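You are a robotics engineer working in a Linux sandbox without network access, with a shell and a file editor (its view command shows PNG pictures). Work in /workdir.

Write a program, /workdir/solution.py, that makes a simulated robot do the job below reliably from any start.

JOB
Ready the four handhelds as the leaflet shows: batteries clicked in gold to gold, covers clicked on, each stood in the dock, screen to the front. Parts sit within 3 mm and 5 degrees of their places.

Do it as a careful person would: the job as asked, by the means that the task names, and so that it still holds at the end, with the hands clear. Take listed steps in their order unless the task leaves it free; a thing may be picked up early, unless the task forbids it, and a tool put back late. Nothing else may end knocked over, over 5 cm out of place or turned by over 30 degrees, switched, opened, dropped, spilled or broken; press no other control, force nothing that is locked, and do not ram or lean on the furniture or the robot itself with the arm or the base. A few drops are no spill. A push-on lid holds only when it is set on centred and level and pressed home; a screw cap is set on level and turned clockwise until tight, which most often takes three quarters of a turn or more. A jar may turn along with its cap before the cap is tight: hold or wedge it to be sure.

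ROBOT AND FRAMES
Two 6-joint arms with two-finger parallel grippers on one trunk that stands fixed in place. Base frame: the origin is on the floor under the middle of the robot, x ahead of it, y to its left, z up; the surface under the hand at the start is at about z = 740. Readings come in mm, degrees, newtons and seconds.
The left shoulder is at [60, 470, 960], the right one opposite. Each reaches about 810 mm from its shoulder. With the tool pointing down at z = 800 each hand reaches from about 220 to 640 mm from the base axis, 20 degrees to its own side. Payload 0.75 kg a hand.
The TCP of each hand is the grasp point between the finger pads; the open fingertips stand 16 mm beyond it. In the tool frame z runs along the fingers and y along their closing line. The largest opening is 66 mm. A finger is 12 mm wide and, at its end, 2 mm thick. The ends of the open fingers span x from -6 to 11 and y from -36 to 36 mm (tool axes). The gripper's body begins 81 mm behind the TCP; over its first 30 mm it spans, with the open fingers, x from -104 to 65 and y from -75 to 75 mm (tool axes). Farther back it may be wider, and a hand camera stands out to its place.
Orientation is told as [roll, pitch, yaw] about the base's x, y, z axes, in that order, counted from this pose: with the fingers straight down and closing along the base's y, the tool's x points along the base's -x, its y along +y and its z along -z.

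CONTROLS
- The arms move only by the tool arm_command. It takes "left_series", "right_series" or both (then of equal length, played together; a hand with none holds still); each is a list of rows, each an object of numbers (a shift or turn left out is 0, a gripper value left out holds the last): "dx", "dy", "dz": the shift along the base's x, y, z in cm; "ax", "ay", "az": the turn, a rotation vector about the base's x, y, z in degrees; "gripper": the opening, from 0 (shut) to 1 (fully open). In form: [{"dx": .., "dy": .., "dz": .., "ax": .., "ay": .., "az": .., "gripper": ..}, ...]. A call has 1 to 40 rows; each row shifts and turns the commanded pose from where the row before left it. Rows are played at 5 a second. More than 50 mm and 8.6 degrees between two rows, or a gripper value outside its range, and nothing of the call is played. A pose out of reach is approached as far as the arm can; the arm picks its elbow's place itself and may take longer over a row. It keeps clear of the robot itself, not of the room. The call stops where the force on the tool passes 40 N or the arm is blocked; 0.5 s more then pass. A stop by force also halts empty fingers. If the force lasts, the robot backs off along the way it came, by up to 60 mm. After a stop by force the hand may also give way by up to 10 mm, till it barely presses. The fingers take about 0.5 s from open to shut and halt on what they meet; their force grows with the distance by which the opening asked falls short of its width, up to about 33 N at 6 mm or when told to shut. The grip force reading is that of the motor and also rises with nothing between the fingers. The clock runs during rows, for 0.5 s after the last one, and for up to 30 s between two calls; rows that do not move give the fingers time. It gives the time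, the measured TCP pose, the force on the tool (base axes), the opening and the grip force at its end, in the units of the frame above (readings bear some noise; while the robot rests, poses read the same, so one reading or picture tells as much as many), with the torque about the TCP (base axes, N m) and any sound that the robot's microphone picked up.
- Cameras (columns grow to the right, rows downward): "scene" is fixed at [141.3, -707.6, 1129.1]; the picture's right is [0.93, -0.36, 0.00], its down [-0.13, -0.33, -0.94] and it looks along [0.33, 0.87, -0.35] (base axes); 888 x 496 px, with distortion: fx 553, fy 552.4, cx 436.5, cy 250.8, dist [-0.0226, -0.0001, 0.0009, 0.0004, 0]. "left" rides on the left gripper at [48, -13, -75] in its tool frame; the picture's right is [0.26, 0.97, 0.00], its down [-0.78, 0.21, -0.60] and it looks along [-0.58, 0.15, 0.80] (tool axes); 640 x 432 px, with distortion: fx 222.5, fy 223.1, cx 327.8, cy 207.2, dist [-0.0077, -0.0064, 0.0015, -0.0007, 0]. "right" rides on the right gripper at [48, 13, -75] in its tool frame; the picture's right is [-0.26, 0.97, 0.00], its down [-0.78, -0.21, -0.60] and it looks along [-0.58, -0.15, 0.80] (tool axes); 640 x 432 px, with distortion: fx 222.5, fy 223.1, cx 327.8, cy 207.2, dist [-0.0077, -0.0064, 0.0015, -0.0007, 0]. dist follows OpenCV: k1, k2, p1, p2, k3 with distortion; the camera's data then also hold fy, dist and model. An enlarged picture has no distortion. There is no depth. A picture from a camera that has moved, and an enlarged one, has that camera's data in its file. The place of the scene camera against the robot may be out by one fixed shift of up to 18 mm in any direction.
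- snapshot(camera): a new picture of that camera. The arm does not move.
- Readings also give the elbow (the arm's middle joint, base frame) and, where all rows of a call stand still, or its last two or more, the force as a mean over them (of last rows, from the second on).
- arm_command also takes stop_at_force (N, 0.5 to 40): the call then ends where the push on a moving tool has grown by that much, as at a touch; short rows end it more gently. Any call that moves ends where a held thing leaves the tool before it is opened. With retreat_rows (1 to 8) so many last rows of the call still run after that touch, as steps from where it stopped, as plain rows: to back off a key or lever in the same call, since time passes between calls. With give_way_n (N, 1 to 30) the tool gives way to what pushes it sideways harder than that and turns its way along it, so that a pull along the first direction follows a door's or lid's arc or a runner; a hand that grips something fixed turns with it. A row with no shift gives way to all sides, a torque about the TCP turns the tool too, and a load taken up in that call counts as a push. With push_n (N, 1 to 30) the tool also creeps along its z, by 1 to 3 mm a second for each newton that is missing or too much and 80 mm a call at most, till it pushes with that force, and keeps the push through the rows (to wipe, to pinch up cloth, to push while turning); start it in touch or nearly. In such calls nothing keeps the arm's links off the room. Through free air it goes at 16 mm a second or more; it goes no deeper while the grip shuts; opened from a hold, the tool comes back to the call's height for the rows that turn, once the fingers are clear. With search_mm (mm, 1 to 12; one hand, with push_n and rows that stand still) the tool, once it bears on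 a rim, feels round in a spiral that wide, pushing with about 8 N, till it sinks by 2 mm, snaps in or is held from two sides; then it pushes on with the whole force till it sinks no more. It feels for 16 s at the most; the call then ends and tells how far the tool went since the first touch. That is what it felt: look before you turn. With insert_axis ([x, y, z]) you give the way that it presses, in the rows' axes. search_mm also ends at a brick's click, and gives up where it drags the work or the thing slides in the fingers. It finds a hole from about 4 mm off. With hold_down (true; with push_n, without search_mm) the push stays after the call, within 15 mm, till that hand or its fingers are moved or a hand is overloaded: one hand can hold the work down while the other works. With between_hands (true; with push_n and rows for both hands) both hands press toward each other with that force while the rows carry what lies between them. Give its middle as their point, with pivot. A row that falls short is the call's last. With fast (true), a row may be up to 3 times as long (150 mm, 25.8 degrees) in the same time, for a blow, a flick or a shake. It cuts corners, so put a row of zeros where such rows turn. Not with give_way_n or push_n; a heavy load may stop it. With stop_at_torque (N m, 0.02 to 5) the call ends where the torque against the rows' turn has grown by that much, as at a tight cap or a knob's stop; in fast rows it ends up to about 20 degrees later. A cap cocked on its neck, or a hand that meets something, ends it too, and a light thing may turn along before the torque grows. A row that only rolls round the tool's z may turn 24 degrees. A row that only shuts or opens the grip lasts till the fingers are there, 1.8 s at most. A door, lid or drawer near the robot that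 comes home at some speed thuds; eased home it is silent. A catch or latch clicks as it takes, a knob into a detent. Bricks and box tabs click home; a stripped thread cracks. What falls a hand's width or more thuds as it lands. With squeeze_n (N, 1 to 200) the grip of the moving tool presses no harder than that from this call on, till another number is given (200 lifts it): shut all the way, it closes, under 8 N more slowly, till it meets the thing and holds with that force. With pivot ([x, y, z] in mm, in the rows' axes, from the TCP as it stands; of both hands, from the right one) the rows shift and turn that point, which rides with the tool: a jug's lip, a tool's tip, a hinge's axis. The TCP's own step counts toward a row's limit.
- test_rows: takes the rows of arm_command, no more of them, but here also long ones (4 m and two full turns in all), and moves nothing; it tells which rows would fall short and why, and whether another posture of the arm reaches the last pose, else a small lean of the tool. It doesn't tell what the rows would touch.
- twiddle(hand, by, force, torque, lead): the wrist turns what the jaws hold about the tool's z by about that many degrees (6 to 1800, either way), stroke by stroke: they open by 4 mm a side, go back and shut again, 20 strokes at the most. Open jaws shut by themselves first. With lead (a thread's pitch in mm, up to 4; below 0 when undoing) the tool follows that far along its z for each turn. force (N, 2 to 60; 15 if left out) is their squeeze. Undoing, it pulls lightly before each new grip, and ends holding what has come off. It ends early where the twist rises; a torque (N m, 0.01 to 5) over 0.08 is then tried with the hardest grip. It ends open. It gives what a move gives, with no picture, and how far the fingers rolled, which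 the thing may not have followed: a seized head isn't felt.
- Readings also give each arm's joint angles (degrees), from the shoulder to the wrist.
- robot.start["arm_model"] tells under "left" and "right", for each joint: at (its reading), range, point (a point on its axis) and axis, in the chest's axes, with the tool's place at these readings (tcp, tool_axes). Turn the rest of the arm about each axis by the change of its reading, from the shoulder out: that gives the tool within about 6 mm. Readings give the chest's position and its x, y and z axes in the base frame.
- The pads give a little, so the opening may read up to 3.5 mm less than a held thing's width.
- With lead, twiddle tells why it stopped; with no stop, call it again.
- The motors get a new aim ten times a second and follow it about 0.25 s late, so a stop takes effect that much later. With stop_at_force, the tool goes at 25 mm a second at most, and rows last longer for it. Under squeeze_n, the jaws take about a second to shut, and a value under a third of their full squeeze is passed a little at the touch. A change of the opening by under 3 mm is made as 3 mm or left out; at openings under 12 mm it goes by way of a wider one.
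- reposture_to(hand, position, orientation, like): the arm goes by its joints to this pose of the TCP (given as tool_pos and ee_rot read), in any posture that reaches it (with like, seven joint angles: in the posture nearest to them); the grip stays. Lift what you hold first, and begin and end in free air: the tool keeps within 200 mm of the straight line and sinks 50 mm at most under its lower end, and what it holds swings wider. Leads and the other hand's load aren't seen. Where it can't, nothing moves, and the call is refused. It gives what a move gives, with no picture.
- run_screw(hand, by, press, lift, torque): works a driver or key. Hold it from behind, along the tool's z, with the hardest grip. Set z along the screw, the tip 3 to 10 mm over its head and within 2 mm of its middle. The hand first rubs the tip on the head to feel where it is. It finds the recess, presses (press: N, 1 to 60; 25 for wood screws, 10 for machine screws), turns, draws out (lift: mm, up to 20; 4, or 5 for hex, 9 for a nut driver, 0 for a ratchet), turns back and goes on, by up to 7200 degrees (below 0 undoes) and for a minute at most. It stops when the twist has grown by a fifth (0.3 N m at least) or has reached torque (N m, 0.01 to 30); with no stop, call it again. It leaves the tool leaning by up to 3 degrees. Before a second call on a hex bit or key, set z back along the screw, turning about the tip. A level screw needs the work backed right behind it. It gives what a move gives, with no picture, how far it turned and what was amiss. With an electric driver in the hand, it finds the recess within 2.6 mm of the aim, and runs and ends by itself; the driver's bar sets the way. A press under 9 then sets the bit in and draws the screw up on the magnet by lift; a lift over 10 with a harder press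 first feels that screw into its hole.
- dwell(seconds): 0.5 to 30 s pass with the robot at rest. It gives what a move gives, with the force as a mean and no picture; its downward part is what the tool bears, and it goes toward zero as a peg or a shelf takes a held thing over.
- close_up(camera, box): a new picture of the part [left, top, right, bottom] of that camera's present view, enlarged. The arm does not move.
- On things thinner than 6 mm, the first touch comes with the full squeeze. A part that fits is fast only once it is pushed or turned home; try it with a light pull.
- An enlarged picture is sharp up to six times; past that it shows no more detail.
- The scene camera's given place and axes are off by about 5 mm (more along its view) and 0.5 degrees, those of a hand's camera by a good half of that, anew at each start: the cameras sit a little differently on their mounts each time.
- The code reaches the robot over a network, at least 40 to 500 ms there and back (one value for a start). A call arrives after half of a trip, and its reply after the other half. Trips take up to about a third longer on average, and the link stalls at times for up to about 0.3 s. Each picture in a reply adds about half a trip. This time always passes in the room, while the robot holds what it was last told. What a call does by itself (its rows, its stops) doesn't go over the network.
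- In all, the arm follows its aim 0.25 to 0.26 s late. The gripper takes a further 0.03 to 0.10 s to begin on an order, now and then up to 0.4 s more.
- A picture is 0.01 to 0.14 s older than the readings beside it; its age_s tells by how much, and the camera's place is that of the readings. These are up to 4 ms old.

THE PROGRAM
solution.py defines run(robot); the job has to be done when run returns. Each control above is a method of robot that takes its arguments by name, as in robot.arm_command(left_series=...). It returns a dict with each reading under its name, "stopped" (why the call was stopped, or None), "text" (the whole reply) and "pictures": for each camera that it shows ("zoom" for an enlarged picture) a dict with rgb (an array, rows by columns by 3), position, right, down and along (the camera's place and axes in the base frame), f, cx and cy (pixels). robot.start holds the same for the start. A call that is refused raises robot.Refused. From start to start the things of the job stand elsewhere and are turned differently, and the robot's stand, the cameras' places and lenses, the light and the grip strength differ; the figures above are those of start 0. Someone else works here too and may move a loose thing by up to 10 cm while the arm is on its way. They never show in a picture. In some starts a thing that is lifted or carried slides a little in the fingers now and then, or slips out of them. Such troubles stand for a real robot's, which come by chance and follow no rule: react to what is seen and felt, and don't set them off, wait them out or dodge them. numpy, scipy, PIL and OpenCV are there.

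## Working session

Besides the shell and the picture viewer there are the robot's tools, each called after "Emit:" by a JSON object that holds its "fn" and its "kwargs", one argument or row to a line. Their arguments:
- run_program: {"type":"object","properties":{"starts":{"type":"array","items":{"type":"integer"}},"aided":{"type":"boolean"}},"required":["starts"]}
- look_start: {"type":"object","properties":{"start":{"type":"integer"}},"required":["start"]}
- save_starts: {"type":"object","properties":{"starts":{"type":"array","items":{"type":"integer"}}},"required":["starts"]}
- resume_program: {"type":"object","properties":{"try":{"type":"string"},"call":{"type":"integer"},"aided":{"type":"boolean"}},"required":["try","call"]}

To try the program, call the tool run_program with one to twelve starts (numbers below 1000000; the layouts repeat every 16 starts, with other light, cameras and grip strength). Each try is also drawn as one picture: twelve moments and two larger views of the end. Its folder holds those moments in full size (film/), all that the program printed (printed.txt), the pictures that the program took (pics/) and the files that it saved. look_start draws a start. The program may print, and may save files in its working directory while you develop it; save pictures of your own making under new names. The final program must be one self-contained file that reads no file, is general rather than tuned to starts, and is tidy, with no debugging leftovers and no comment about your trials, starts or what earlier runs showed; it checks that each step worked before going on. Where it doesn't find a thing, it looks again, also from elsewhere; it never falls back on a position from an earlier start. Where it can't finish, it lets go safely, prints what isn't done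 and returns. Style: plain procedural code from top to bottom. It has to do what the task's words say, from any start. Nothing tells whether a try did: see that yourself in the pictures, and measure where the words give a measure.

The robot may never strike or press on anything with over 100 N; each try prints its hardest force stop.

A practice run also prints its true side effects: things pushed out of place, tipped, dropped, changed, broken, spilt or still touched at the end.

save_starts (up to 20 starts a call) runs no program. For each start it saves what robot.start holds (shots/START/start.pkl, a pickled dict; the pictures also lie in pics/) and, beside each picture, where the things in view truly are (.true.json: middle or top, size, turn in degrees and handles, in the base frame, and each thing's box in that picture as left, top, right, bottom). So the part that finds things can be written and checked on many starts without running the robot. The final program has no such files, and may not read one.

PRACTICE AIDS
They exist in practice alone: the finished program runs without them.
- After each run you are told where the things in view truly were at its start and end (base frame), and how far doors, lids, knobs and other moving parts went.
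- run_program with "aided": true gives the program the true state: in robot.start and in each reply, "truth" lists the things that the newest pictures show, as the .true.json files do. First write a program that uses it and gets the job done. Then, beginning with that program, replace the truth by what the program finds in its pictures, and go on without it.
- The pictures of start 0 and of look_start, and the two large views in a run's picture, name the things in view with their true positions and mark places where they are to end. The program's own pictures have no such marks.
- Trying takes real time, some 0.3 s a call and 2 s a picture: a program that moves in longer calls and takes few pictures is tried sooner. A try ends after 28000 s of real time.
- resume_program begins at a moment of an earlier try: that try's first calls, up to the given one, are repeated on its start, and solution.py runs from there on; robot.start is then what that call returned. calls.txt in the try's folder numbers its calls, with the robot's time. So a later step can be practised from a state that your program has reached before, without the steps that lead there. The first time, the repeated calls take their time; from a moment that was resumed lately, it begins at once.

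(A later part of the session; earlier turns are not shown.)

```bash
cd /workdir && cat src/1_base.py src/2_vision.py
```

```text
"""Readies four handhelds: batteries in, covers on, each stood in the dock.

Lengths are in mm and poses are 4x4 matrices in the base frame. Things are found by fitting the
edges of small models to hand-camera pictures. The same pictures calibrate the soft arms.
"""
from itertools import combinations, islice, permutations, product

import cv2
import numpy as np

DEG = np.pi / 180
TABLE = 740.0
SIDE = {"left": 1.0, "right": -1.0}
OTHER = {"left": "right", "right": "left"}

ARMS = {}       # hand -> readings, calibration and what it holds
THINGS = []     # what lies or stands on the table, each a dict with kind and pose
GROUND = []     # points at which things were found to lie on the table


class Mishap(Exception):
    """A step did not work: the table has to be looked over before going on."""


# ---------------------------------------------------------------- poses

def rot(vector):
    return cv2.Rodrigues(np.asarray(vector, float))[0]


def rotvec(matrix):
    return cv2.Rodrigues(np.ascontiguousarray(matrix[:3, :3]))[0].ravel()


def pose(rotation, position):
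    result = np.eye(4)
    result[:3, :3], result[:3, 3] = rotation, position
    return result


def frame(x=0.0, y=0.0, z=0.0, roll=0.0, pitch=0.0, yaw=0.0):
    return pose(rot([0, 0, yaw * DEG]) @ rot([0, pitch * DEG, 0]) @ rot([roll * DEG, 0, 0]), [x, y, z])


def inv(p):
    return pose(p[:3, :3].T, -p[:3, :3].T @ p[:3, 3])


def apply(p, points):
    return np.asarray(points) @ p[:3, :3].T + p[:3, 3]


def shifted(p, vector):
    return pose(p[:3, :3], p[:3, 3] + vector)


def raised(p, height):
    return shifted(p, [0, 0, height])


def nudged(p, step):
    """The pose after a shift and a turn about its own origin, both in the outer axes."""
    return pose(rot(step[3:]) @ p[:3, :3], p[:3, 3] + step[:3])


def difference(a, b):
    """The step that nudges b onto a."""
    return np.r_[a[:3, 3] - b[:3, 3], rotvec(a[:3, :3] @ b[:3, :3].T)]


def distance(a, b):
    return np.linalg.norm(a[:3, 3] - b[:3, 3])


def angle(a, b):
    return np.linalg.norm(difference(a, b)[3:]) / DEG


def unit(vectors):
    return vectors / (np.linalg.norm(vectors, axis=-1, keepdims=True) + 1e-12)


# ---------------------------------------------------------------- the arms

DOWN = frame(pitch=180)
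UPPER_ARM, FOREARM, HAND = np.array([59.55, 0.0, 300.0]), 300.0, 199.8
JOINT_MIN = np.radians([-175, -104, 16, -175, 8, -175])
JOINT_MAX = np.radians([175, 70, 178, 175, 126, 175])

# Calibration of one arm: joint offsets, sag per N m, shift of the base, the camera's turn on its mount.
OFFSET, SAG, SHIFT, MOUNT = slice(0, 6), slice(6, 12), slice(12, 15), slice(15, 18)
CAL_START = np.r_[np.zeros(6), np.radians([0, 0, -0.12, -0.4, -0.4, 0]), np.zeros(6)]
CAL_SPREAD = np.r_[np.radians([0.8, 0.8, 0.8, 3, 3, 3, 0.01, 0.04, 0.08, 0.3, 0.2, 0.01]),
                   [6, 6, 5], np.radians([0.25, 0.25, 0.25])]


def shoulder(hand):
    return np.array([60.0, 470.0 * SIDE[hand], 960.0])


def chain(hand, q):
    """The tool's pose, and a point on the axis and the axis of every joint."""
    s = -SIDE[hand]
    r1 = rot([0, 0, s * q[0]])
    r3 = r1 @ rot([0, q[1] + q[2], 0])
    r4 = r3 @ rot([0, 0, s * q[3]])
    r6 = r4 @ rot([0, q[4], 0]) @ rot([0, 0, s * q[5]])
    base = shoulder(hand)
    elbow = base + r1 @ rot([0, q[1], 0]) @ UPPER_ARM
    wrist = elbow + r3[:, 2] * FOREARM
    axes = np.array([[0, 0, s], r1[:, 1], r1[:, 1], s * r3[:, 2], r4[:, 1], s * r6[:, 2]])
    return pose(r6, wrist + r6[:, 2] * HAND), np.array([base, base, elbow, wrist, wrist, wrist]), axes


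def joints_for(hand, tool):
    """Joint angles of the nominal arm, elbow up; beyond its reach the arm is stretched."""
    s = -SIDE[hand]
    wrist = tool[:3, 3] - HAND * tool[:3, 2] - shoulder(hand)
    upper, crook = np.linalg.norm(UPPER_ARM), np.arctan2(UPPER_ARM[0], UPPER_ARM[2])
    bend = np.arccos(np.clip((wrist @ wrist - upper ** 2 - FOREARM ** 2) / (2 * upper * FOREARM), -1, 1))
    q1 = np.arctan2(wrist[1], wrist[0])
    q2 = (np.arctan2(np.hypot(*wrist[:2]), wrist[2]) - crook
          - np.arctan2(FOREARM * np.sin(bend), upper + FOREARM * np.cos(bend)))
    q3 = bend + crook
    m = (rot([0, 0, q1]) @ rot([0, q2 + q3, 0])).T @ tool[:3, :3]
    return np.array([s * q1, q2, q3, s * np.arctan2(m[1, 2], m[0, 2]), np.arccos(np.clip(m[2, 2], -1, 1)),
                     s * np.arctan2(m[2, 1], -m[2, 0])])


def weight_torques(hand, q):
    tool, points, axes = chain(hand, q)
    centres = np.array([(points[1] + points[2]) / 2, (points[2] + points[3]) / 2, apply(tool, [-10, 0, -115])])
    weights = np.array([7.8, 7.4, 7.4]) * (np.array([1, 2, 5]) >= np.arange(6)[:, None])
    levers = np.einsum("jk,jki->ji", weights, centres - points[:, None]) / 1000
    return levers[:, 0] * axes[:, 1] - levers[:, 1] * axes[:, 0]


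def joint_errors(hand, q):
    cal = ARMS[hand]["cal"]
    return cal[OFFSET] + cal[SAG] * weight_torques(hand, q)


def tool_at(hand, q):
    """Where the tool truly is when the joints read q."""
    return shifted(chain(hand, q + joint_errors(hand, q))[0], ARMS[hand]["cal"][SHIFT])


def tool_now(hand):
    return tool_at(hand, ARMS[hand]["q"])


def mount(hand):
    arm = ARMS[hand]
    return nudged(arm["mount"], np.r_[arm["mount shift"], arm["cal"][MOUNT]])


def solve(hand, tool):
    """What the joints have to read for the tool to be truly at this pose."""
    q = joints_for(hand, shifted(tool, -ARMS[hand]["cal"][SHIFT]))
    return q - joint_errors(hand, q)


def spare(hand, tool):
    """Degrees left at the tightest joint, or mm left of the arm's length if that is less."""
    cal = ARMS[hand]["cal"]
    tool = shifted(tool, -cal[SHIFT])
    q = joints_for(hand, tool) - cal[OFFSET]
    length = np.linalg.norm(UPPER_ARM) + FOREARM - np.linalg.norm(apply(tool, [0, 0, -HAND]) - shoulder(hand))
    return min((q - JOINT_MIN).min() / DEG, (JOINT_MAX - q).min() / DEG, length)


def read_tool(reply, hand):
    return frame(*reply[hand + "_tool_pos"], *reply[hand + "_ee_rot"]) @ DOWN


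def read_camera(picture):
    u, _, vt = np.linalg.svd(np.array([picture["right"], picture["down"], picture["along"]]).T)
    return pose(u @ vt, picture["position"])


def take_readings(reply):
    for hand, arm in ARMS.items():
        arm.update(q=joints_for(hand, read_tool(reply, hand)), width=reply[hand + "_grip_width"],
                   force=np.array(reply[hand + "_force"]))
    return reply


def start_arms(start):
    for hand in SIDE:
        picture = start["pictures"][hand]
        ARMS[hand] = {"cal": CAL_START.copy(), "mount": inv(read_tool(start, hand)) @ read_camera(picture),
                      "mount shift": np.zeros(3), "lens": (picture["f"], np.array([picture["cx"], picture["cy"]])),
                      "held": None, "grasp": None, "clicked": False, "adrift": True}
    take_readings(start)
    for hand, arm in ARMS.items():
        arm["aim"] = aim_for(hand, arm["q"])


# ---------------------------------------------------------------- shapes

# Cross-sections of a finger from its tip back: z, range of x, range of y beyond half the opening.
FINGER = [(14.5, (-2, 9), (0, 2.8)), (-17, (-13, 15.5), (2, 16)), (-33, (-19, 21), (3, 24)),
          (-52, (-23, 27), (3, 27)), (-78, (-30, 26), (0, 34))]

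SIZE = {"handheld": np.array([55.8, 148, 20]), "battery": np.array([36, 58, 14.0]),
        "cover": np.array([45, 67, 12.5]), "dock": np.array([364, 106, 18.0])}
PARTS = ["battery", "cover"]
SEAT = {"battery": frame(0, 6, 12), "cover": frame(0, 6, 16.3)}     # in the handheld; +y is its gold, upper end
CUP_SIZE = np.array([72, 36, 42.0])
CUPS = [frame(88 * (k - 1.5), 4, 50.3, roll=-12) for k in range(4)]  # middle of each rim; -y is the dock's front
WALLS = [(0, 70.5, 34.6, 45), (90, 34.6, 70.5, 42), (180, 70.5, 34.6, 38), (270, 34.6, 70.5, 42)]
HALF_TURN = frame(yaw=180)
OVER = frame(pitch=180)                                              # turns a handheld over about its length
SLOTS = [cup @ frame(z=40, roll=90) @ OVER for cup in CUPS]          # a handheld that stands in the cup
LEAN = frame(0, -74, -1.2, roll=3) @ frame(0, 74)                    # how it leans there when it is let go
YELLOW, BLUE, LIGHT = 0, 1, 2


def finger_sections(width, side):
    return np.array([[[x, side * (width / 2 + y), z] for x in xs for y in ys] for z, xs, ys in FINGER])


def boxes_of(thing, at=None):
    """The thing as solid boxes, each a pose and a size."""
    at = thing["pose"] if at is None else at
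    boxes = [(at, SIZE[thing["kind"]])] + [(at @ SEAT[part], SIZE[part]) for part in thing["parts"]]
    if thing["kind"] == "dock":
        boxes += [(at @ cup @ frame(z=-CUP_SIZE[2] / 2), CUP_SIZE) for cup in CUPS]
    return boxes


def outline_edges(at, size, radius, channel, sign, foot=1.0):
    """Edges of a rounded box, seen where they form its outline; foot weighs those of the underside."""
    edges, half, axes = [], size / 2 - radius, np.eye(3)
    for k, si, sj in product(range(3), (-1, 1), (-1, 1)):
        n1, n2 = si * axes[(k + 1) % 3], sj * axes[(k + 2) % 3]
        middle, along = (n1 + n2) * half, axes[k] * half
        weight = foot if (n1 + n2)[2] < 0 else 1.0
        if weight:
            edges.append((apply(at, middle - along), apply(at, middle + along), at[:3, :3] @ n1, at[:3, :3] @ n2,
                          radius, True, channel, sign, weight))
    return edges


def patch_edges(at, width, length, channel, sign, sides=4):
    """Edges of a rectangle on a face that looks along the z of at; the fourth side is the one at +y."""
    half = np.array([width, length, 0]) / 2
    edges = []
    for out in np.array([[1, 0, 0], [-1, 0, 0], [0, -1, 0], [0, 1, 0]])[:sides]:
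        along = np.abs(out[[1, 0, 2]]) * half
        edges.append((apply(at, out * half - along), apply(at, out * half + along), at[:3, 2], at[:3, :3] @ out,
                      0.0, False, channel, sign, 1.0))
    return edges


def battery_edges(at):
    edges = outline_edges(at, SIZE["battery"], 1.4, BLUE, 1) + patch_edges(at @ frame(0, -8, 7.1), 22.2, 30.2, BLUE, -1)
    for x in (-10, 0, 10):
        edges += patch_edges(at @ frame(x, 23.5, 7.2), 6.1, 11, BLUE, -1, sides=3)
    return edges


def cover_edges(at):
    edges = outline_edges(at, SIZE["cover"], 1.5, LIGHT, -1, foot=0.15)
    for y in (-12, -6, 0, 6, 12):
        edges += patch_edges(at @ frame(0, y, 6.75), 24, 1.6, LIGHT, 1)[2:]
    return edges


def underside_edges(kind):
    """From below, a battery shows only the gold on its end, and a cover the dark inner walls of its hollow."""
    if kind == "battery":
        gold = [edge for x in (-10, 0, 10) for edge in patch_edges(frame(x, 29.1, roll=-90), 6.1, 11, BLUE, -1, sides=2)]
        return outline_edges(OVER, SIZE[kind], 1.4, BLUE, 1) + gold
    edges = outline_edges(OVER, SIZE[kind], 1.5, LIGHT, -1, foot=0.15)
    for turn in range(0, 360, 90):
        length, depth = (37.5, 60) if turn % 180 == 0 else (60, 37.5)
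        edges += patch_edges(frame(yaw=turn) @ frame(0, depth / 2, -1.5, roll=90), length - 4, 9.5, LIGHT, -1)[2:]
    return edges


def handheld_edges(parts):
    edges = (outline_edges(frame(), SIZE["handheld"], 4.5, YELLOW, 1)
             + patch_edges(frame(0, -52, 10.1), 34.1, 12.1, YELLOW, -1)             # the label
             + patch_edges(OVER @ frame(0, 0, 10.1), 46.8, 136.6, YELLOW, -1)       # the front panel
             + patch_edges(OVER @ frame(0, 30.4, 10.1), 42.2, 66.6, LIGHT, 1)       # the screen
             + patch_edges(OVER @ frame(0, -15.9, 10.1), 26, 9.4, YELLOW, 1))       # the orange key
    if "cover" in parts:
        return edges + cover_edges(SEAT["cover"])
    if "battery" in parts:
        return edges + battery_edges(SEAT["battery"])
    edges += patch_edges(frame(0, 6.1, 4.9), 36.6, 58.4, YELLOW, -1)
    for x in (-10, 0, 10):
        edges += patch_edges(frame(x, 29.5, 5.2), 6.1, 9.1, LIGHT, 1)
    return edges


def dock_edges():
    edges = outline_edges(frame(z=1), SIZE["dock"] - [0, 0, 2], 4, LIGHT, -1, foot=0.15)
    for cup in CUPS:
        for turn, width, depth, height in WALLS:
            wall = cup @ frame(yaw=turn) @ frame(0, -depth / 2, -height / 2, roll=90)
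            edges += patch_edges(wall, width, height, LIGHT, -1)[2 * bool(turn % 180):]
        edges += patch_edges(cup @ frame(0, -17.5, -17.3, roll=90), 14, 14, LIGHT, -1)       # the number
        for x in (-10, 0, 10):
            edges += patch_edges(cup @ frame(x, 0, -33.5), 4.5, 4.5, YELLOW, 1)              # the contacts
    return edges


def sample_edges(edges, step):
    """Edges as arrays of points along them."""
    counts = [max(2, int(np.linalg.norm(e[1] - e[0]) / step)) for e in edges]
    start, end, *rest = [np.repeat(np.array(column), counts, axis=0) for column in zip(*edges)]
    share = np.concatenate([(np.arange(n) + 0.75) / (n + 0.5) for n in counts])[:, None]
    model = dict(zip(("n1", "n2", "radius", "outline", "channel", "sign", "weight"), rest))
    return dict(model, point=start + share * (end - start), along=unit(end - start))


def model_of(thing, from_below=False):
    """The thing's edge points, and the boxes by which it hides its own edges."""
    kind, parts = thing["kind"], thing["parts"]
    if kind == "handheld":
        rim = [(frame(22.5 * s, 0, 8), np.array([8, 100, 4])) for s in (-1, 1)]
        rim += [(frame(0, 6.1 + 33.4 * s, 8), np.array([50, 8, 4])) for s in (-1, 1)]
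        solid = [(frame(z=-2.5), np.array([51, 143, 11]))] + [(SEAT[part], SIZE[part] - 1.6) for part in parts[-1:]]
        return sample_edges(handheld_edges(parts), 3), rim + solid
    if kind == "dock":
        walls = [(cup @ frame(yaw=turn) @ frame(0, 3 - depth / 2, -height / 2 - 1), np.array([width - 2, 4, height]))
                 for cup in CUPS for turn, width, depth, height in WALLS]
        return sample_edges(dock_edges(), 4), walls
    if from_below:
        return sample_edges(underside_edges(kind), 3), []
    return sample_edges(battery_edges(frame()) if kind == "battery" else cover_edges(frame()), 3), []


def new_thing(kind, at, parts=(), slot=None, on=None):
    """A handheld may have parts and stand in a slot of the dock; a thing that is not seated may be on another."""
    return {"kind": kind, "pose": at, "parts": list(parts), "slot": slot, "on": on}


def things(kind):
    return [thing for thing in THINGS if thing["kind"] == kind]


def other_places(thing):
    """The poses of the other things of its kind, loose or fitted."""
    fitted = [other["pose"] @ SEAT[thing["kind"]] for other in THINGS if thing["kind"] in other["parts"]]
    return fitted + [other["pose"] for other in things(thing["kind"]) if other is not thing]


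def docked():
    return [handheld for handheld in things("handheld") if handheld["slot"] is not None]


def slot_pose(slot):
    return things("dock")[0]["pose"] @ SLOTS[slot]


def forget(thing):
    THINGS[:] = [other for other in THINGS if other is not thing]


def inset(at):
    """How far the pose lies within the area that is known to be table."""
    return cv2.pointPolygonTest(cv2.convexHull(np.float32(GROUND)), (float(at[0, 3]), float(at[1, 3])), True)


def flat(thing, at):
    """The pose of the thing when it lies level on the table near this pose, with the same face up."""
    level = frame(at[0, 3], at[1, 3], yaw=np.arctan2(-at[0, 1], at[1, 1]) / DEG, pitch=180 * (at[2, 2] < 0))
    return raised(level, TABLE - min(place[2, 3] - size[2] / 2 for place, size in boxes_of(thing, level)))


# ---------------------------------------------------------------- seeing

CONTRAST = np.array([0.5, 0.35, 0.45])
RAIL = 0.78     # the gripper's rail hides what lies farther below the optical axis than this slope
SCATTER = np.random.default_rng(0).uniform(-1, 1, (900, 6)) * (np.arange(900) > 0)[:, None]


def make_view(hand, picture):
    """A picture as yellowness, blueness and brightness, with the pixels that the fingers leave free."""
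    rgb = cv2.GaussianBlur(picture["rgb"].astype(np.float32), (0, 0), 0.8)
    total = rgb.sum(2) + 30
    yellow = 3 * (rgb[..., :2].mean(2) - rgb[..., 2]) / total
    arm = ARMS[hand]
    view = {"hand": hand, "q": arm["q"], "width": arm["width"], "image": np.dstack([yellow, -yellow, np.log(total)]),
            "f": picture["f"], "centre": np.array([picture["cx"], picture["cy"]])}
    update_view(view)
    return view


def update_view(view):
    """Places the view's camera by the present calibration and masks the gripper."""
    hand = view["hand"]
    view["camera"] = tool_at(hand, view["q"]) @ mount(hand)
    free = np.ones(view["image"].shape[:2], np.uint8)
    free[max(0, int(view["centre"][1] + RAIL * view["f"])):] = 0
    for side in (-1, 1):
        corners = project(view, apply(inv(mount(hand)), finger_sections(view["width"], side)))
        for k in range(len(corners) - 1):
            hull = cv2.convexHull(corners[k:k + 2].reshape(-1, 2).round().astype(np.int32))
            cv2.fillConvexPoly(free, hull, 0)
    free = cv2.erode(free, np.ones((5, 5), np.uint8), borderValue=0)
    view["free"] = free.astype(bool)


def project(view, points):
    return points[..., :2] / np.maximum(points[..., 2:], 5.0) * view["f"] + view["centre"]


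def lookup(image, pixels, *channel):
    column = np.clip(pixels[..., 0] + 0.5, 0, image.shape[1] - 1).astype(int)
    row = np.clip(pixels[..., 1] + 0.5, 0, image.shape[0] - 1).astype(int)
    return image[(row, column, *channel)]


def hidden(eye, points, boxes):
    result = np.zeros(len(points), bool)
    for at, size in boxes:
        start = apply(inv(at), eye)
        ray = apply(inv(at), points) - start + 1e-9
        a, b = (-size / 2 - start) / ray, (size / 2 - start) / ray
        enter, leave = np.minimum(a, b).max(1), np.maximum(a, b).min(1)
        result |= (enter < leave) & (enter < 1) & (leave > 0)
    return result


def facing_edges(view, model, at, boxes):
    """The model's edge points that no solid hides, in the camera's frame, with their outward directions."""
    local = inv(view["camera"]) @ at
    point = apply(local, model["point"])
    along, n1, n2 = [model[key] @ local[:3, :3].T for key in ("along", "n1", "n2")]
    ray = unit(point)
    a, b = (n1 * ray).sum(1), (n2 * ray).sum(1)
    out = unit(np.cross(along, ray))
    out *= np.sign((out * (n2 + n1 * model["outline"][:, None])).sum(1))[:, None]
    point = point + out * model["radius"][:, None]
    index = np.nonzero(np.where(model["outline"], a * b < 0, a < -0.12) & (point[:, 2] > 15))[0]
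    index = index[~hidden(view["camera"][:3, 3], apply(view["camera"], point[index]), boxes)]
    return index, point[index], out[index]


def rough_fit(view, model, at, boxes, spread):
    """Tries poses within the spread, in narrowing rounds, for the best contrast across the edges."""
    for scale in (2.0, 0.8, 0.3):
        index, point, out = facing_edges(view, model, at, boxes)
        if lookup(view["free"], project(view, point)).sum() < 8:
            break
        keep = slice(None, None, 1 + len(index) // 130)
        index, point, out = index[keep], point[keep], out[keep]
        local = inv(view["camera"]) @ at
        steps = SCATTER * spread * scale
        shift, turn = steps[:, :3] @ local[:3, :3].T, steps[:, 3:] @ local[:3, :3].T
        pixels = project(view, point + shift[:, None] + np.cross(turn[:, None], point - local[:3, 3]))
        reach = np.maximum(1.5, np.clip(0.2 * scale * spread[:3].max(), 0.7, 5) * view["f"] / point[:, 2:])
        across = unit(out[:, :2]) * reach
        channel = model["channel"][index]
        step = lookup(view["image"], pixels - across, channel) - lookup(view["image"], pixels + across, channel)
        score = np.tanh(step * model["sign"][index] / CONTRAST[channel])
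        best = steps[np.where(lookup(view["free"], pixels), score, 0.15).sum(1).argmax()]
        at = at @ nudged(frame(), best)
    return at


def find_edges(view, model, at, boxes, reach):
    """Searches the picture across each visible edge point; gives the finds and how many were sought."""
    index, point, out = facing_edges(view, model, at, boxes)
    pixels = project(view, point)
    free = lookup(view["free"], pixels)
    index, pixels, out = index[free], pixels[free], out[free]
    if not len(index):
        return index, pixels, out, 0
    across, offsets, rows = unit(out[:, :2]), np.arange(-reach - 2.0, reach + 3), np.arange(len(index))
    profile = 0
    for aside in (-1.5, 0, 1.5):
        line = (pixels + aside * across[:, ::-1] * [1, -1])[:, None] + offsets[:, None] * across[:, None]
        profile = profile + cv2.remap(view["image"], line.astype(np.float32), None, cv2.INTER_LINEAR,
                                      borderMode=cv2.BORDER_REPLICATE)[rows, :, model["channel"][index]]
    slope = (profile[:, :-2] - profile[:, 2:]) / 6 * model["sign"][index][:, None]
    left, middle, right, offsets = slope[:, :-2], slope[:, 1:-1], slope[:, 2:], offsets[2:-2]
    peak = (middle >= left) & (middle > right) & (middle > 0.025)
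    merit = np.sqrt(np.where(peak, middle, 0)) * np.exp(-0.5 * (offsets / reach) ** 2)
    k = merit.argmax(1)
    left, middle, right, found = left[rows, k], middle[rows, k], right[rows, k], peak[rows, k]
    offset = offsets[k] + 0.5 * (left - right) / np.minimum(left - 2 * middle + right, -1e-9)
    return index[found], (pixels + offset[:, None] * across)[found], out[found], len(index)


def edge_errors(view, model, at, index, pixels, out):
    """Pixel distances of the finds from the model's edges, and how a nudge of the model changes them."""
    camera = view["camera"]
    point = apply(at, model["point"][index])
    ray = np.c_[(pixels - view["centre"]) / view["f"], np.ones(len(index))]
    normal = unit(np.cross(model["along"][index] @ at[:3, :3].T @ camera[:3, :3], ray))
    normal *= np.sign((normal * out).sum(1))[:, None]
    local = apply(inv(camera), point)
    scale = view["f"] / local[:, 2] / np.linalg.norm(normal[:, :2], axis=1)
    slope = normal @ camera[:3, :3].T * scale[:, None]
    error = ((normal * local).sum(1) + model["radius"][index]) * scale
    return error, np.c_[slope, np.cross(point - at[:3, 3], slope)]


def fine_fit(view, model, at, boxes, guess, spread, reaches=(6, 4, 3, 3)):
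    """Least-squares fit of the edges, held to the guess by the spread."""
    axes = np.kron(np.eye(2), guess[:3, :3])
    prior = axes @ np.diag(spread ** -2.0) @ axes.T
    for reach in reaches:
        index, pixels, out, sought = find_edges(view, model, at, boxes, reach)
        if len(index) < 10:
            return {"pose": at, "share": 0.0, "count": 0, "sought": sought}
        for k in range(3):
            error, slope = edge_errors(view, model, at, index, pixels, out)
            noise = max(0.6, reach / (3 + 2 * k))
            weight = model["weight"][index] / (noise ** 2 + error ** 2) / 4
            info = slope.T @ (slope * weight[:, None])
            at = nudged(at, -np.linalg.solve(info + prior, slope.T @ (weight * error) + prior @ difference(at, guess)))
    count = (np.abs(error) < np.maximum(1.0, 0.5 * np.linalg.norm(slope[:, :3], axis=1))).sum()
    return {"pose": at, "share": count / sought, "count": count, "sought": sought, "info": info}


def spread_of(x, y, z, roll, pitch, yaw):
    """How far a guess may be off, in mm and degrees along the thing's own axes."""
    return np.array([x, y, z, roll * DEG, pitch * DEG, yaw * DEG])


def locate(view, thing, guess, spread, scope=1.0):
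    """Fits the thing to the view near the guess, but not onto another of its kind; the scope widens the search."""
    from_below = apply(inv(guess), view["camera"][:3, 3])[2] < 0
    model, own = model_of(thing, from_below)
    others = [box for other in THINGS if other is not thing and distance(other["pose"], guess) > 8
              for box in boxes_of(other)]
    at = rough_fit(view, model, guess, others + [(guess @ place, size) for place, size in own], spread * scope)
    for reaches in ((7, 4), (3, 3)):
        fit = fine_fit(view, model, at, others + [(at @ place, size) for place, size in own], guess, spread, reaches)
        at = fit["pose"]
    if any(distance(at, place) < 7 for place in other_places(thing)):
        fit.update(count=0, share=0.0)
    faint = thing["kind"] == "dock" or thing["kind"] in PARTS and (thing["on"] or from_below)
    fit["good"] = fit["count"] >= 14 and fit["share"] > (0.9 if fit["count"] < 24 else 0.5 if faint else 0.65)
    fit["merit"] = fit["count"] * fit["share"] ** 2
    return fit


def candidates(view, kind, height, rim=np.inf):
    """Places where a patch of the kind's colour and size, or its rim, shows in the view laid flat at this height."""
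    cell = 6 if kind == "dock" else 4
    x, y = np.meshgrid(np.arange(120, 800, cell), np.arange(-760, 760, cell))
    local = apply(inv(view["camera"]), np.dstack([x, y, np.full(x.shape, height)]))
    pixels = project(view, local)
    seen = lookup(view["free"], pixels) & (np.linalg.norm(local, axis=2) < 2.3 * (view["camera"][2, 3] - height))
    if seen.sum() < 200:
        return []
    yellow, _, light = np.moveaxis(lookup(view["image"], pixels), 2, 0)
    table = seen & (light >= np.percentile(light[seen], 50))
    yellow = yellow - np.median(yellow[table])
    dark = (np.median(light[table]) - light - 0.15) / 0.8 * (np.abs(yellow) < 0.3)
    value = {"handheld": yellow / 0.6, "battery": -yellow / 0.4}.get(kind, dark)
    value = (np.clip(value, 0, 1) * seen).astype(np.float32)
    half = SIZE[kind][:2] / 2
    radius = int(np.hypot(*half) / cell) + 4
    u, v = np.mgrid[-radius:radius + 1, -radius:radius + 1][::-1] * cell
    yaws, scores = np.arange(0, 180, 5 if kind == "dock" else 10), []
    for cos, sin in zip(np.cos(yaws * DEG), np.sin(yaws * DEG)):
        beyond = np.maximum(np.abs(u * cos + v * sin) - half[0], np.abs(v * cos - u * sin) - half[1])
        inside, ring = (beyond < 0) & (beyond > -rim), (beyond > cell) & (beyond < 3.5 * cell)
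        kernel = (inside / inside.sum() - ring / ring.sum()).astype(np.float32)
        scores.append(cv2.filter2D(value, -1, kernel, borderType=cv2.BORDER_CONSTANT))
    score, best, result = np.max(scores, 0), np.argmax(scores, 0), []
    while score.max() > 0.3 and len(result) < (1 if kind == "dock" else 8):
        k = np.unravel_index(score.argmax(), score.shape)
        result.append(frame(x[k], y[k], height - SIZE[kind][2] / 3, yaw=yaws[best[k]]))
        score[np.hypot(x - x[k], y - y[k]) < 40] = 0
    return result


def calibrate_mount(hand, views):
    """Places the camera against the fingers, whose outline shows in the brightest of many views."""
    edges, half = [], views[0]["width"] / 2
    for s in (-1, 1):
        near, far = np.array([8.4, s * half, 13.9]), np.array([-1.2, s * half, 13.9])
        for a, b, out in ((near + [0, s * 2.36, 0], [14.8, s * (half + 15.3), -17.1], [1, 0, 1]),
                          (near, far, [0, -s, 1]), (far, [-17.7, s * (half + 4.5), -32.1], [0, -s, 0])):
            edges.append((a, np.array(b), [-0.6, 0, -0.8], out, 0.0, False, LIGHT, -1, 1.0))
    view = dict(views[0], image=np.max([v["image"] for v in views], 0), camera=ARMS[hand]["mount"],
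                free=np.ones_like(views[0]["free"]))
    model, spread = sample_edges(edges, 1.5), spread_of(5, 5, 5, 0.05, 0.05, 0.05)
    fit = fine_fit(view, model, rough_fit(view, model, frame(), [], spread), [], frame(), spread, (10, 6, 4, 3, 3))
    if fit["share"] > 0.5:
        ARMS[hand]["mount shift"] = -fit["pose"][:3, 3]
    return fit["share"] > 0.5


def calibrate_arms(views):
    """Adjusts both arms' calibration and the things' places so that all sightings agree."""
    hands, n = list(ARMS), len(CAL_START)
    first_view = 2 * n + 3 * len(THINGS)
    shake = np.tile(spread_of(0.8, 0.8, 0.6, 0.2, 0.2, 0.1), len(views))
    prior = np.r_[np.tile(CAL_SPREAD, 2), np.tile(spread_of(100, 100, 30, 0, 0, 30)[[0, 1, 5]], len(THINGS)), shake] ** -2
    column = {id(thing): 2 * n + 3 * k for k, thing in enumerate(THINGS)}
    blocks = []
    for k, view in enumerate(views):
        hand, q = view["hand"], view["q"]
        tool, points, axes = chain(hand, q)
        camera = tool_at(hand, q) @ mount(hand)
        joints = np.r_[np.cross(axes, camera[:3, 3] - points).T, axes.T]
        by_cal = np.c_[joints, joints * weight_torques(hand, q), np.eye(6)[:, :3], np.r_[np.zeros((3, 3)), tool[:3, :3]]]
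        for sighting in view["sightings"]:
            thing, seen, lever, rows = sighting["thing"], camera @ sighting["local"], np.eye(6), np.zeros((6, len(prior)))
            lever[:3, 3:] = np.cross(np.eye(3), seen[:3, 3] - camera[:3, 3]).T
            rows[:, n * hands.index(hand):][:, :n] = lever @ by_cal
            rows[:, first_view + 6 * k:][:, :6] = lever
            rows[:, column[id(thing)]:][:, :3] = -np.eye(6)[:, [0, 1, 5]]
            root = np.linalg.cholesky(sighting["info"] + 1e-6 * np.eye(6)).T
            blocks.append((root @ rows, root @ difference(seen, thing["pose"])))
    if not blocks:
        return
    rows, errors = np.array([b[0] for b in blocks]), np.array([b[1] for b in blocks])
    strayed = np.zeros(len(prior))
    strayed[:2 * n] = np.concatenate([ARMS[hand]["cal"] - CAL_START for hand in hands])
    weight = np.ones(len(blocks))
    for _ in range(5):
        weighted = (rows * weight[:, None, None]).reshape(-1, len(prior)).T
        step = -np.linalg.solve(weighted @ rows.reshape(-1, len(prior)) + np.diag(prior),
                                weighted @ errors.ravel() + prior * strayed)
        weight = 1 / (1 + ((rows @ step + errors) ** 2).sum(1) / 12)
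    for k, hand in enumerate(hands):
        ARMS[hand]["cal"] = ARMS[hand]["cal"] + step[n * k:n * k + n]
    for thing in THINGS:
        x, y, yaw = step[column[id(thing)]:][:3]
        thing["pose"] = nudged(thing["pose"], np.array([x, y, 0, 0, 0, yaw]))
    for view in views:
        update_view(view)
```

```bash
cd /workdir && cat src/3_motion.py src/4_survey.py
```

```text
# ---------------------------------------------------------------- moving

ROW_KEYS = ("dx", "dy", "dz", "ax", "ay", "az")
DROOP = np.radians([0, 0.19, 0.13, 0, 0, 0])      # per N m: how far a joint rests from its command
GIVE = np.radians([0.25, 0.25, 0.25, 0.5, 0.5, 0.5])   # per N m: how far a joint yields to a push
STICK = 0.25 * DEG                                # how far the command leads before the first joint begins to move
UP = np.array([0, 0, 1.0])
OPEN = 66.0
DECK = (frame(-13, 0, 736), np.array([400, 1400, 200.0]))     # the robot's own base, with the margin that it keeps


def box_points(at, size, step):
    """Points on the surface of a box."""
    grid = np.array(list(product(*[np.linspace(-1, 1, 2 + int(side / step)) for side in size])))
    return apply(at, grid[np.abs(grid).max(1) == 1] * size / 2)


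BODY_BOXES = [(frame(-18, 0, -116), np.array([172, 150, 70])), (frame(50, 0, -80), np.array([36, 60, 30])),
              (frame(0, 0, -200), np.array([80, 80, 80]))]
BODY = np.concatenate([box_points(at, size, 30) for at, size in BODY_BOXES])


def hand_points(width):
    """Points on the hand's surface in the tool frame: the fingers first."""
    sections = np.array([finger_sections(width, side) for side in (-1, 1)])
    between = [sections[:, :-1] + share * np.diff(sections, axis=1) for share in (0, 0.25, 0.5, 0.75)]
    return np.r_[np.reshape(between, (-1, 3)), BODY]


def obstacles(*ignored):
    return [DECK] + [box for thing in THINGS if not any(thing is other for other in ignored) for box in boxes_of(thing)]


def leaflet_zone():
    """The space behind the dock in which the leaflet stands."""
    feet = [frame(base["pose"][0, 3] + 110, base["pose"][1, 3], TABLE, pitch=15) for base in things("dock")]
    return [(foot @ frame(100, 0, 140), np.array([200, 640, 280])) for foot in feet]


def gap_between(points, boxes, result=200.0):
    """The least distance of the points from the boxes, unless the given result is less."""
    low, high = points.min(0), points.max(0)
    for at, size in boxes:
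        if np.linalg.norm(np.clip(at[:3, 3], low, high) - at[:3, 3]) < np.linalg.norm(size) / 2 + result:
            beyond = np.abs((points - at[:3, 3]) @ at[:3, :3]) - size / 2
            gaps = np.linalg.norm(np.maximum(beyond, 0), axis=1) + np.minimum(beyond.max(1), 0)
            result = min(result, gaps.min())
    return result


def clearance(points, boxes):
    return gap_between(points, boxes, points[:, 2].min() - TABLE)


def moving_points(hand):
    """The hand and what it holds, in the tool frame."""
    arm = ARMS[hand]
    load = boxes_of(arm["held"], inv(arm["grasp"])) if arm["held"] else []
    return np.concatenate([hand_points(arm["width"])] + [box_points(at, size, 20) for at, size in load])


def note(reply):
    """Takes in the readings of a reply; a held thing goes with its hand."""
    take_readings(reply)
    for hand, arm in ARMS.items():
        if arm["held"]:
            arm["held"]["pose"] = tool_now(hand) @ inv(arm["grasp"])
    return reply


def rows_between(hand, start, end, longest):
    """Rows that take the command from one set of joint angles straight to another."""
    count = 1
    while True:
        tools = [chain(hand, q)[0] for q in np.linspace(start, end, count + 1)]
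        steps = np.array([difference(b, a) for a, b in zip(tools, tools[1:])]) / np.repeat([10, DEG], 3)
        excess = max(np.linalg.norm(steps[:, :3], axis=1).max() * 10 / longest,
                     np.linalg.norm(steps[:, 3:], axis=1).max() / 8.2)
        if excess <= 1:
            return [dict(zip(ROW_KEYS, map(float, step))) for step in steps]
        count = max(count + 1, int(count * excess))


def play(robot, hand, rows):
    """Plays rows and tells why they stopped, if they did; the commands then start afresh from where the arms are."""
    arm = ARMS[hand]
    for first in range(0, len(rows), 40):
        try:
            reply = note(robot.arm_command(**{hand + "_series": rows[first:first + 40]}))
        except robot.Refused as refusal:
            reply = {"stopped": f"refused: {refusal}", "text": ""}
        arm["clicked"] |= "snap" in reply["text"]
        if reply["stopped"] or "out of reach" in reply["text"]:
            for either in ARMS:
                ARMS[either].update(aim=aim_for(either, ARMS[either]["q"]), adrift=True)
            return reply["stopped"] or "out of reach"
    return None


def command(robot, hand, aims, longest=45):
    """Sends the command through these joint angles."""
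    arm = ARMS[hand]
    aims = [arm["aim"]] + [np.clip(aim, JOINT_MIN, JOINT_MAX) for aim in aims]
    arm["aim"] = aims[-1]
    stopped = play(robot, hand, [row for a, b in zip(aims, aims[1:]) for row in rows_between(hand, a, b, longest)])
    if stopped:
        raise Mishap(f"the {hand} hand was stopped: {stopped}")


def anchor(robot, hand):
    """Gives the present aim as an absolute pose, so that the relative rows count from a known one."""
    arm = ARMS[hand]
    tool = chain(hand, arm["aim"])[0]
    r = (tool @ DOWN)[:3, :3]
    angles = np.array([np.arctan2(r[2, 1], r[2, 2]), -np.arcsin(r[2, 0]), np.arctan2(r[1, 0], r[0, 0])]) / DEG
    try:
        note(robot.reposture_to(hand=hand, position=tool[:3, 3].tolist(), orientation=angles.tolist(),
                                like=np.insert(arm["aim"] / DEG, 2, 0).tolist()))
        arm["adrift"] = False
    except robot.Refused:
        pass


def aim_for(hand, q):
    return q - DROOP * weight_torques(hand, q)


def route(hand, goal):
    """Joint angles for the lowest way to the goal that keeps clear of everything."""
    points, other = moving_points(hand), tool_now(OTHER[hand])
    boxes = obstacles(ARMS[hand]["held"]) + [(other @ at, size) for at, size in BODY_BOXES]
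    start = tool_now(hand)
    lows = [apply(tool, points)[:, 2].min() for tool in (start, goal)]
    needed = min(18, *[clearance(apply(tool, points), boxes) - 4 for tool in (start, goal)])
    best = -np.inf, None
    for height in TABLE + np.array([45, 60, 80, 105, 140, 200]):
        ends = [solve(hand, raised(tool, max(0, height - low))) for tool, low in zip((start, goal), lows)]
        way = [ARMS[hand]["q"]]
        for q in np.linspace(*ends, 2 + int(np.abs(ends[1] - ends[0]).max() / (15 * DEG))):
            tool = tool_at(hand, q)
            lack = height - apply(tool, points)[:, 2].min()
            lifted = solve(hand, raised(tool, lack)) if lack > 3 else q
            way.append(lifted if np.abs(lifted - q).max() < 45 * DEG else q)
        way.append(solve(hand, goal))
        least = min(clearance(apply(tool_at(hand, q), points), boxes)
                    for a, b in zip(way, way[1:]) for q in np.linspace(a, b, 4, endpoint=False))
        best = max(best, (least, way), key=lambda option: option[0])
        if least >= needed:
            break
    if best[0] < min(needed, 4):
        raise Mishap(f"the {hand} hand has no clear way")
    return [b for a, b in zip(best[1], best[1][1:]) if np.abs(b - a).max() > 1e-3] or best[1][-1:]


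def travel(robot, hand, goal):
    """Goes through free air to within some millimetres of the goal."""
    command(robot, hand, [aim_for(hand, q) for q in route(hand, goal)])
    if ARMS[hand]["adrift"]:
        anchor(robot, hand)


def offset_from(hand, goal, back):
    """How far the tool is from the goal along the direction back, and across it."""
    error = tool_now(hand)[:3, 3] - goal[:3, 3]
    return error @ back, np.linalg.norm(np.cross(error, back))


def approach(robot, hand, goal, back, gap, stride=12.0):
    """Closes in on the goal from the direction back, up to the gap, and steers the soft arm into line on the way.

    Tells whether it got there without meeting anything.
    """
    arm = ARMS[hand]
    for _ in range(20):
        height = offset_from(hand, goal, back)[0]
        if height < gap + 1 or arm["force"] @ back > 13:
            break
        level = solve(hand, shifted(goal, back * height))
        ahead = solve(hand, shifted(goal, back * (height - np.clip((height - gap + 2) / 2.5, 2, stride))))
        error = level - arm["q"]
        change = ahead - level + error * np.clip(offset_from(hand, goal, back)[1], 0.4, 0.75)
        aim, way = arm["aim"] + change, np.clip(change[0] / (0.15 * DEG), -1, 1)
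        aim[0] = arm["q"][0] + change[0] + way * max((arm["aim"] - arm["q"])[0] * np.sign(way), STICK)
        command(robot, hand, [aim], longest=25)
    return offset_from(hand, goal, back)[0] < gap + 2.5


def slide(robot, hand, shift):
    """Takes the tool along the table by moving its command on, so that it keeps pressing down."""
    arm = ARMS[hand]
    goal = shifted(tool_now(hand), shift)
    for _ in range(3 + int(np.linalg.norm(shift) / 15)):
        left = difference(goal, tool_now(hand))[:3] * [1, 1, 0]
        if left @ unit(shift) < 3:
            break
        step = unit(left) * min(15, np.linalg.norm(left))
        command(robot, hand, [arm["aim"] + solve(hand, shifted(tool_now(hand), step)) - arm["q"]], longest=6)


def back_off(robot, hand, shift):
    command(robot, hand, [aim_for(hand, solve(hand, shifted(tool_now(hand), shift)))], longest=15)


def press(robot, hand, back, force):
    """Goes on in short steps until something clicks or pushes back with the force.

    Once in touch, each joint is loaded by its share of a straight push, so that the work is not shoved aside.
    """
    arm = ARMS[hand]
    for _ in range(18):
        felt = arm["force"] @ back
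        if arm["clicked"] or felt > force:
            break
        tool, points, axes = chain(hand, arm["q"])
        onward = solve(hand, shifted(tool_now(hand), -2.5 * back)) - arm["q"]
        harder = GIVE * (np.cross(axes, tool[:3, 3] - points) / 1000 @ (-2.8 * back))
        command(robot, hand, [arm["aim"] + onward + (harder - onward) * np.clip((felt - 3) / 4, 0, 1)])


def set_grip(robot, hand, width):
    play(robot, hand, [{"gripper": width / OPEN}, {}])


def rest_pose(hand):
    return frame(300, 480 * SIDE[hand], 1000) @ DOWN


def park(robot, hand):
    if distance(tool_now(hand), rest_pose(hand)) > 40:
        travel(robot, hand, rest_pose(hand))


def look(robot, hand, box):
    note(robot.dwell(seconds=0.5))
    return make_view(hand, robot.close_up(camera=hand, box=box)["pictures"]["zoom"])


def look_at(robot, hand, *solids):
    """A close-up that frames these boxes."""
    f, centre = ARMS[hand]["lens"]
    corners = np.concatenate([box_points(at, size + 24, 1000) for at, size in solids])
    pixels = project({"f": f, "centre": centre}, apply(inv(tool_now(hand) @ mount(hand)), corners))
    whole = np.array([640, 432])
    low, high = np.clip(pixels.min(0), 0, whole), np.clip(pixels.max(0), 0, whole)
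    size = whole * np.clip(((high - low) / whole).max(), 0.25, 1)
    corner = np.clip((low + high - size) / 2, 0, whole - size)
    return look(robot, hand, [int(v) for v in (*corner, *(corner + size))])


# ---------------------------------------------------------------- looking the table over

SURVEY_BOX = [60, 0, 580, 310]

# Where the left hand looks from, as x, y, z, roll, pitch and yaw; the right one mirrors it.
SURVEY = [(270, 500, 1000, 0, 0, 0), (450, 500, 990, 0, 0, -30), (430, 330, 970, 0, 15, -75),
          (300, 300, 930, -20, 0, 35), (270, 130, 980, 0, 0, 0), (430, 110, 960, 0, -30, -10),
          (330, 40, 930, 0, -25, -150)]
SECOND_SURVEY = [(360, 620, 960, 0, 0, 20), (540, 540, 960, 0, -25, 0), (540, 300, 980, 0, -35, 0),
                 (420, 220, 930, 0, 0, 90), (340, 90, 900, 0, 0, 0), (360, 200, 910, 0, 0, -100),
                 (350, 420, 910, 0, 0, -140)]

COUNT = {"dock": 1, "handheld": 4, "battery": 4, "cover": 4}
LEVEL = spread_of(7, 7, 2, 0.7, 0.7, 6)
ANYHOW = spread_of(8, 8, 10, 14, 14, 8)
AS_FOUND = spread_of(3, 3, 2, 0.5, 0.5, 1.5)
AS_LEFT = spread_of(4, 4, 4, 1.5, 1.5, 1.5)


def take_views(robot, poses):
    views = []
    for hand, s in SIDE.items():
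        park(robot, OTHER[hand])
        set_grip(robot, hand, OPEN)
        for x, y, z, roll, pitch, yaw in poses:
            tool = frame(x, s * y, z, s * roll, pitch, s * yaw) @ DOWN
            while clearance(apply(tool, hand_points(OPEN)), obstacles()) < 30:
                tool = raised(tool, 15)
            travel(robot, hand, tool)
            views.append(look(robot, hand, SURVEY_BOX))
    return views


def lacking(kind):
    """How many of the kind are neither found loose nor known to be fitted."""
    return COUNT[kind] - sum(kind in [thing["kind"]] + thing["parts"] for thing in THINGS)


def postures(kind, at, stage):
    """The ways in which a thing may lie at this place; the stage tells how many parts a handheld may have by now."""
    fittings = [PARTS[:count] for count in range(len(PARTS) + 1) if count <= stage * (kind == "handheld")]
    return [new_thing(kind, at @ turn, parts) for parts in fittings for turn in (frame(), HALF_TURN)[:2 - (kind == "cover")]]


def is_flat(thing):
    return not thing["on"] and thing["slot"] is None


def worth(fit):
    return fit["merit"] * fit["good"]


def sighting_of(view, thing, fit):
    return {"thing": thing, "local": inv(view["camera"]) @ fit["pose"], "info": fit["info"], "merit": fit["merit"]}


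def gather(views, radius):
    """Makes one thing of the sightings that lie within the radius of a better one."""
    THINGS.clear()
    for view, sighting in sorted([(v, s) for v in views for s in v["sightings"]], key=lambda pair: -pair[1]["merit"]):
        kind = sighting["thing"]["kind"]
        seen = flat(sighting["thing"], view["camera"] @ sighting["local"])
        near = [thing for thing in things(kind) if distance(thing["pose"], seen) < radius]
        if not near:
            THINGS.append(new_thing(kind, seen))
        sighting["thing"] = (near or THINGS[-1:])[0]
        if angle(sighting["thing"]["pose"], seen) > 90:
            sighting["local"] = sighting["local"] @ HALF_TURN


def calibrate_roughly(views):
    """A first calibration of the arms, by the small things that show in several views."""
    THINGS.clear()
    for hand in SIDE:
        calibrate_mount(hand, [view for view in views if view["hand"] == hand])
    for view in views:
        update_view(view)
        view["sightings"] = []
        for kind in ["handheld"] + PARTS:
            for guess in candidates(view, kind, TABLE + SIZE[kind][2]):
                thing, fit = max(((thing, locate(view, thing, thing["pose"], spread_of(6, 6, 10, 2.5, 2.5, 6)))
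                                  for thing in postures(kind, guess, 0)), key=lambda pair: worth(pair[1]))
                view["sightings"] += [sighting_of(view, thing, fit)] if fit["good"] else []
    for radius in (0, 35, 25):
        gather(views, radius)
        calibrate_arms(views)


def is_new(thing):
    """Whether one of its kind is lacking and nothing that is known fills its middle."""
    known = [other for other in THINGS if thing["slot"] is None or other["kind"] != "dock"]
    boxes = [box for other in known for box in boxes_of(other)]
    return lacking(thing["kind"]) > 0 and gap_between(thing["pose"][None, :3, 3], boxes) > 0


def support_of(thing):
    """The known thing that it touches most closely, if any, and if it can lie so without sinking into something."""
    points = box_points(thing["pose"], SIZE[thing["kind"]], 8)
    gap, other = min([(5, None)] + [(gap_between(points, boxes_of(other)), other) for other in THINGS],
                     key=lambda pair: pair[0])
    return None if points[:, 2].min() < TABLE - 6 or thing["kind"] == "handheld" and gap < -6 else other


def try_out(views, thing):
    """The supposed thing as the best view places it, and its fits in all views."""
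    fits = [locate(view, thing, thing["pose"], AS_FOUND if is_flat(thing) else AS_LEFT) for view in views]
    at = max(fits, key=worth)["pose"]
    return dict(thing, pose=flat(thing, at) if is_flat(thing) else at, parts=list(thing["parts"])), fits


def evidence(trial):
    return sum(map(worth, trial[1]))


def is_borne_out(thing, fits):
    """One view has to show it clearly and the next best must not deny it; a thing in an odd posture needs more."""
    best = sorted(fits, key=lambda fit: -fit["count"])[:3]
    agreement = sum(fit["count"] for fit in best) / max(1, sum(fit["sought"] for fit in best))
    odd = thing["on"] or thing["kind"] in PARTS and thing["pose"][2, 2] < 0
    return (max(map(worth, fits)) > 30 and agreement > (0.68 if odd else 0.45)
            and (not thing["on"] or support_of(thing) and sum(fit["good"] for fit in fits) > 1))


def accept(views, supposed):
    """Tries the supposed things on all views and keeps those that are borne out best."""
    for thing, fits in sorted([try_out(views, thing) for thing in supposed if is_new(thing)], key=evidence, reverse=True):
        if thing["on"] and thing["kind"] in PARTS and is_new(thing) and support_of(thing):
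            thing, fits = max((try_out(views, dict(thing, pose=thing["pose"] @ turn @ face))
                               for turn in (frame(), HALF_TURN) for face in (frame(), OVER)), key=evidence)
        if is_new(thing) and is_borne_out(thing, fits):
            thing["on"] = support_of(thing) if thing["on"] else None
            THINGS.append(thing)
            for view, fit in zip(views, fits):
                view["sightings"] += [sighting_of(view, thing, fit)] if fit["good"] else []


def hints(view, kind, stage, lift):
    """Postures for the patches of the kind's colour in the view; a handheld with its screen up shows only a yellow rim."""
    height = TABLE + SIZE[kind][2] + lift
    result = [thing for guess in candidates(view, kind, height) for thing in postures(kind, guess, stage)]
    if kind in PARTS and stage:
        result += [new_thing(kind, thing["pose"] @ OVER) for thing in result]
    if kind == "handheld" and stage > len(PARTS):
        result += [new_thing(kind, guess @ turn @ OVER, PARTS)
                   for guess in candidates(view, kind, height + 8, rim=5) for turn in (frame(), HALF_TURN)]
    return result


def suppose(views, kind, stage, lift):
    """Things that fit the patches which nothing known accounts for.

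    Without a lift they lie flat on the table; with one they lie about so high, and maybe askew, on something else.
    """
    found, spread = [], (ANYHOW if lift else LEVEL) * (1 + (kind == "dock"))
    for view in views if lacking(kind) else []:
        for thing in hints(view, kind, stage, lift):
            thing.update(pose=raised(flat(thing, thing["pose"]), lift), on=bool(lift))
            may_rest = not lift or gap_between(thing["pose"][None, :3, 3], obstacles()[1:]) < SIZE[kind][1] / 2
            if is_new(thing) and may_rest:
                fit = locate(view, thing, thing["pose"], spread)
                found += [(fit["merit"], dict(thing, pose=fit["pose"]))] if fit["good"] else []
    return distinct([thing for _, thing in sorted(found, key=lambda pair: -pair[0])])[:30]


def distinct(supposed):
    kept = []
    for thing in supposed:
        if not any(distance(thing["pose"], other["pose"]) < 5 and angle(thing["pose"], other["pose"]) < 8
                   and thing["parts"] == other["parts"] for other in kept):
            kept.append(thing)
    return kept


def refill(handhelds):
    """Takes handhelds that were stood in a slot, and are seen nowhere now, to be still there."""
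    for before in handhelds:
        if lacking("handheld") and before["slot"] not in [None] + [handheld["slot"] for handheld in docked()]:
            THINGS.append(before)


def find_things(views, expected, stage):
    """Looks for each thing where it is expected, anywhere flat on the table, and then askew or on top of another."""
    THINGS.clear()
    for view in views:
        view["sightings"] = []
    for kind in COUNT:
        if kind == "handheld" and stage > len(PARTS) and things("dock"):
            accept(views, [new_thing(kind, slot_pose(slot) @ LEAN, PARTS, slot) for slot in range(len(SLOTS))])
        accept(views, distinct(suppose(views, kind, stage, 0)
                               + [thing for thing in expected if thing["kind"] == kind and thing["slot"] is None]))
    refill([thing for thing in expected if not thing["on"]])
    for kind in ["handheld"] + PARTS:
        if kind == "handheld" or lacking(kind) > lacking("handheld"):
            accept(views, distinct([thing for lift in (10, 24, 45) for thing in suppose(views, kind, stage, lift)]))


def recall(known):
    """Adds what pictures do not tell: a part that was not heard to click is loose, and a slot once filled stays so."""
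    for before, handheld in product(known, things("handheld")):
        if distance(before["pose"], handheld["pose"]) < 15 and len(handheld["parts"]) > len(before["parts"]):
            kind = handheld["parts"].pop()
            THINGS.append(new_thing(kind, handheld["pose"] @ SEAT[kind], on=handheld))
    refill(known)


def survey(robot):
    """Finds all things afresh, from further places too if one is lacking."""
    first, known = not GROUND, things("handheld") if GROUND else []
    views = take_views(robot, SURVEY)
    if first:
        calibrate_roughly(views)
    expected = [other for thing in THINGS for other in (postures(thing["kind"], thing["pose"], 0) if first else [thing])]
    stage = max([0] + [len(handheld["parts"]) + 1 for handheld in known])
    find_things(views, expected, stage)
    if any(lacking(kind) for kind in COUNT):
        views += take_views(robot, SECOND_SURVEY)
        find_things(views, expected, stage)
    if first:
        calibrate_arms(views)
        GROUND.extend(point[:2] for thing in THINGS for point in box_points(*boxes_of(thing)[0], 1000))
    recall(known)
```

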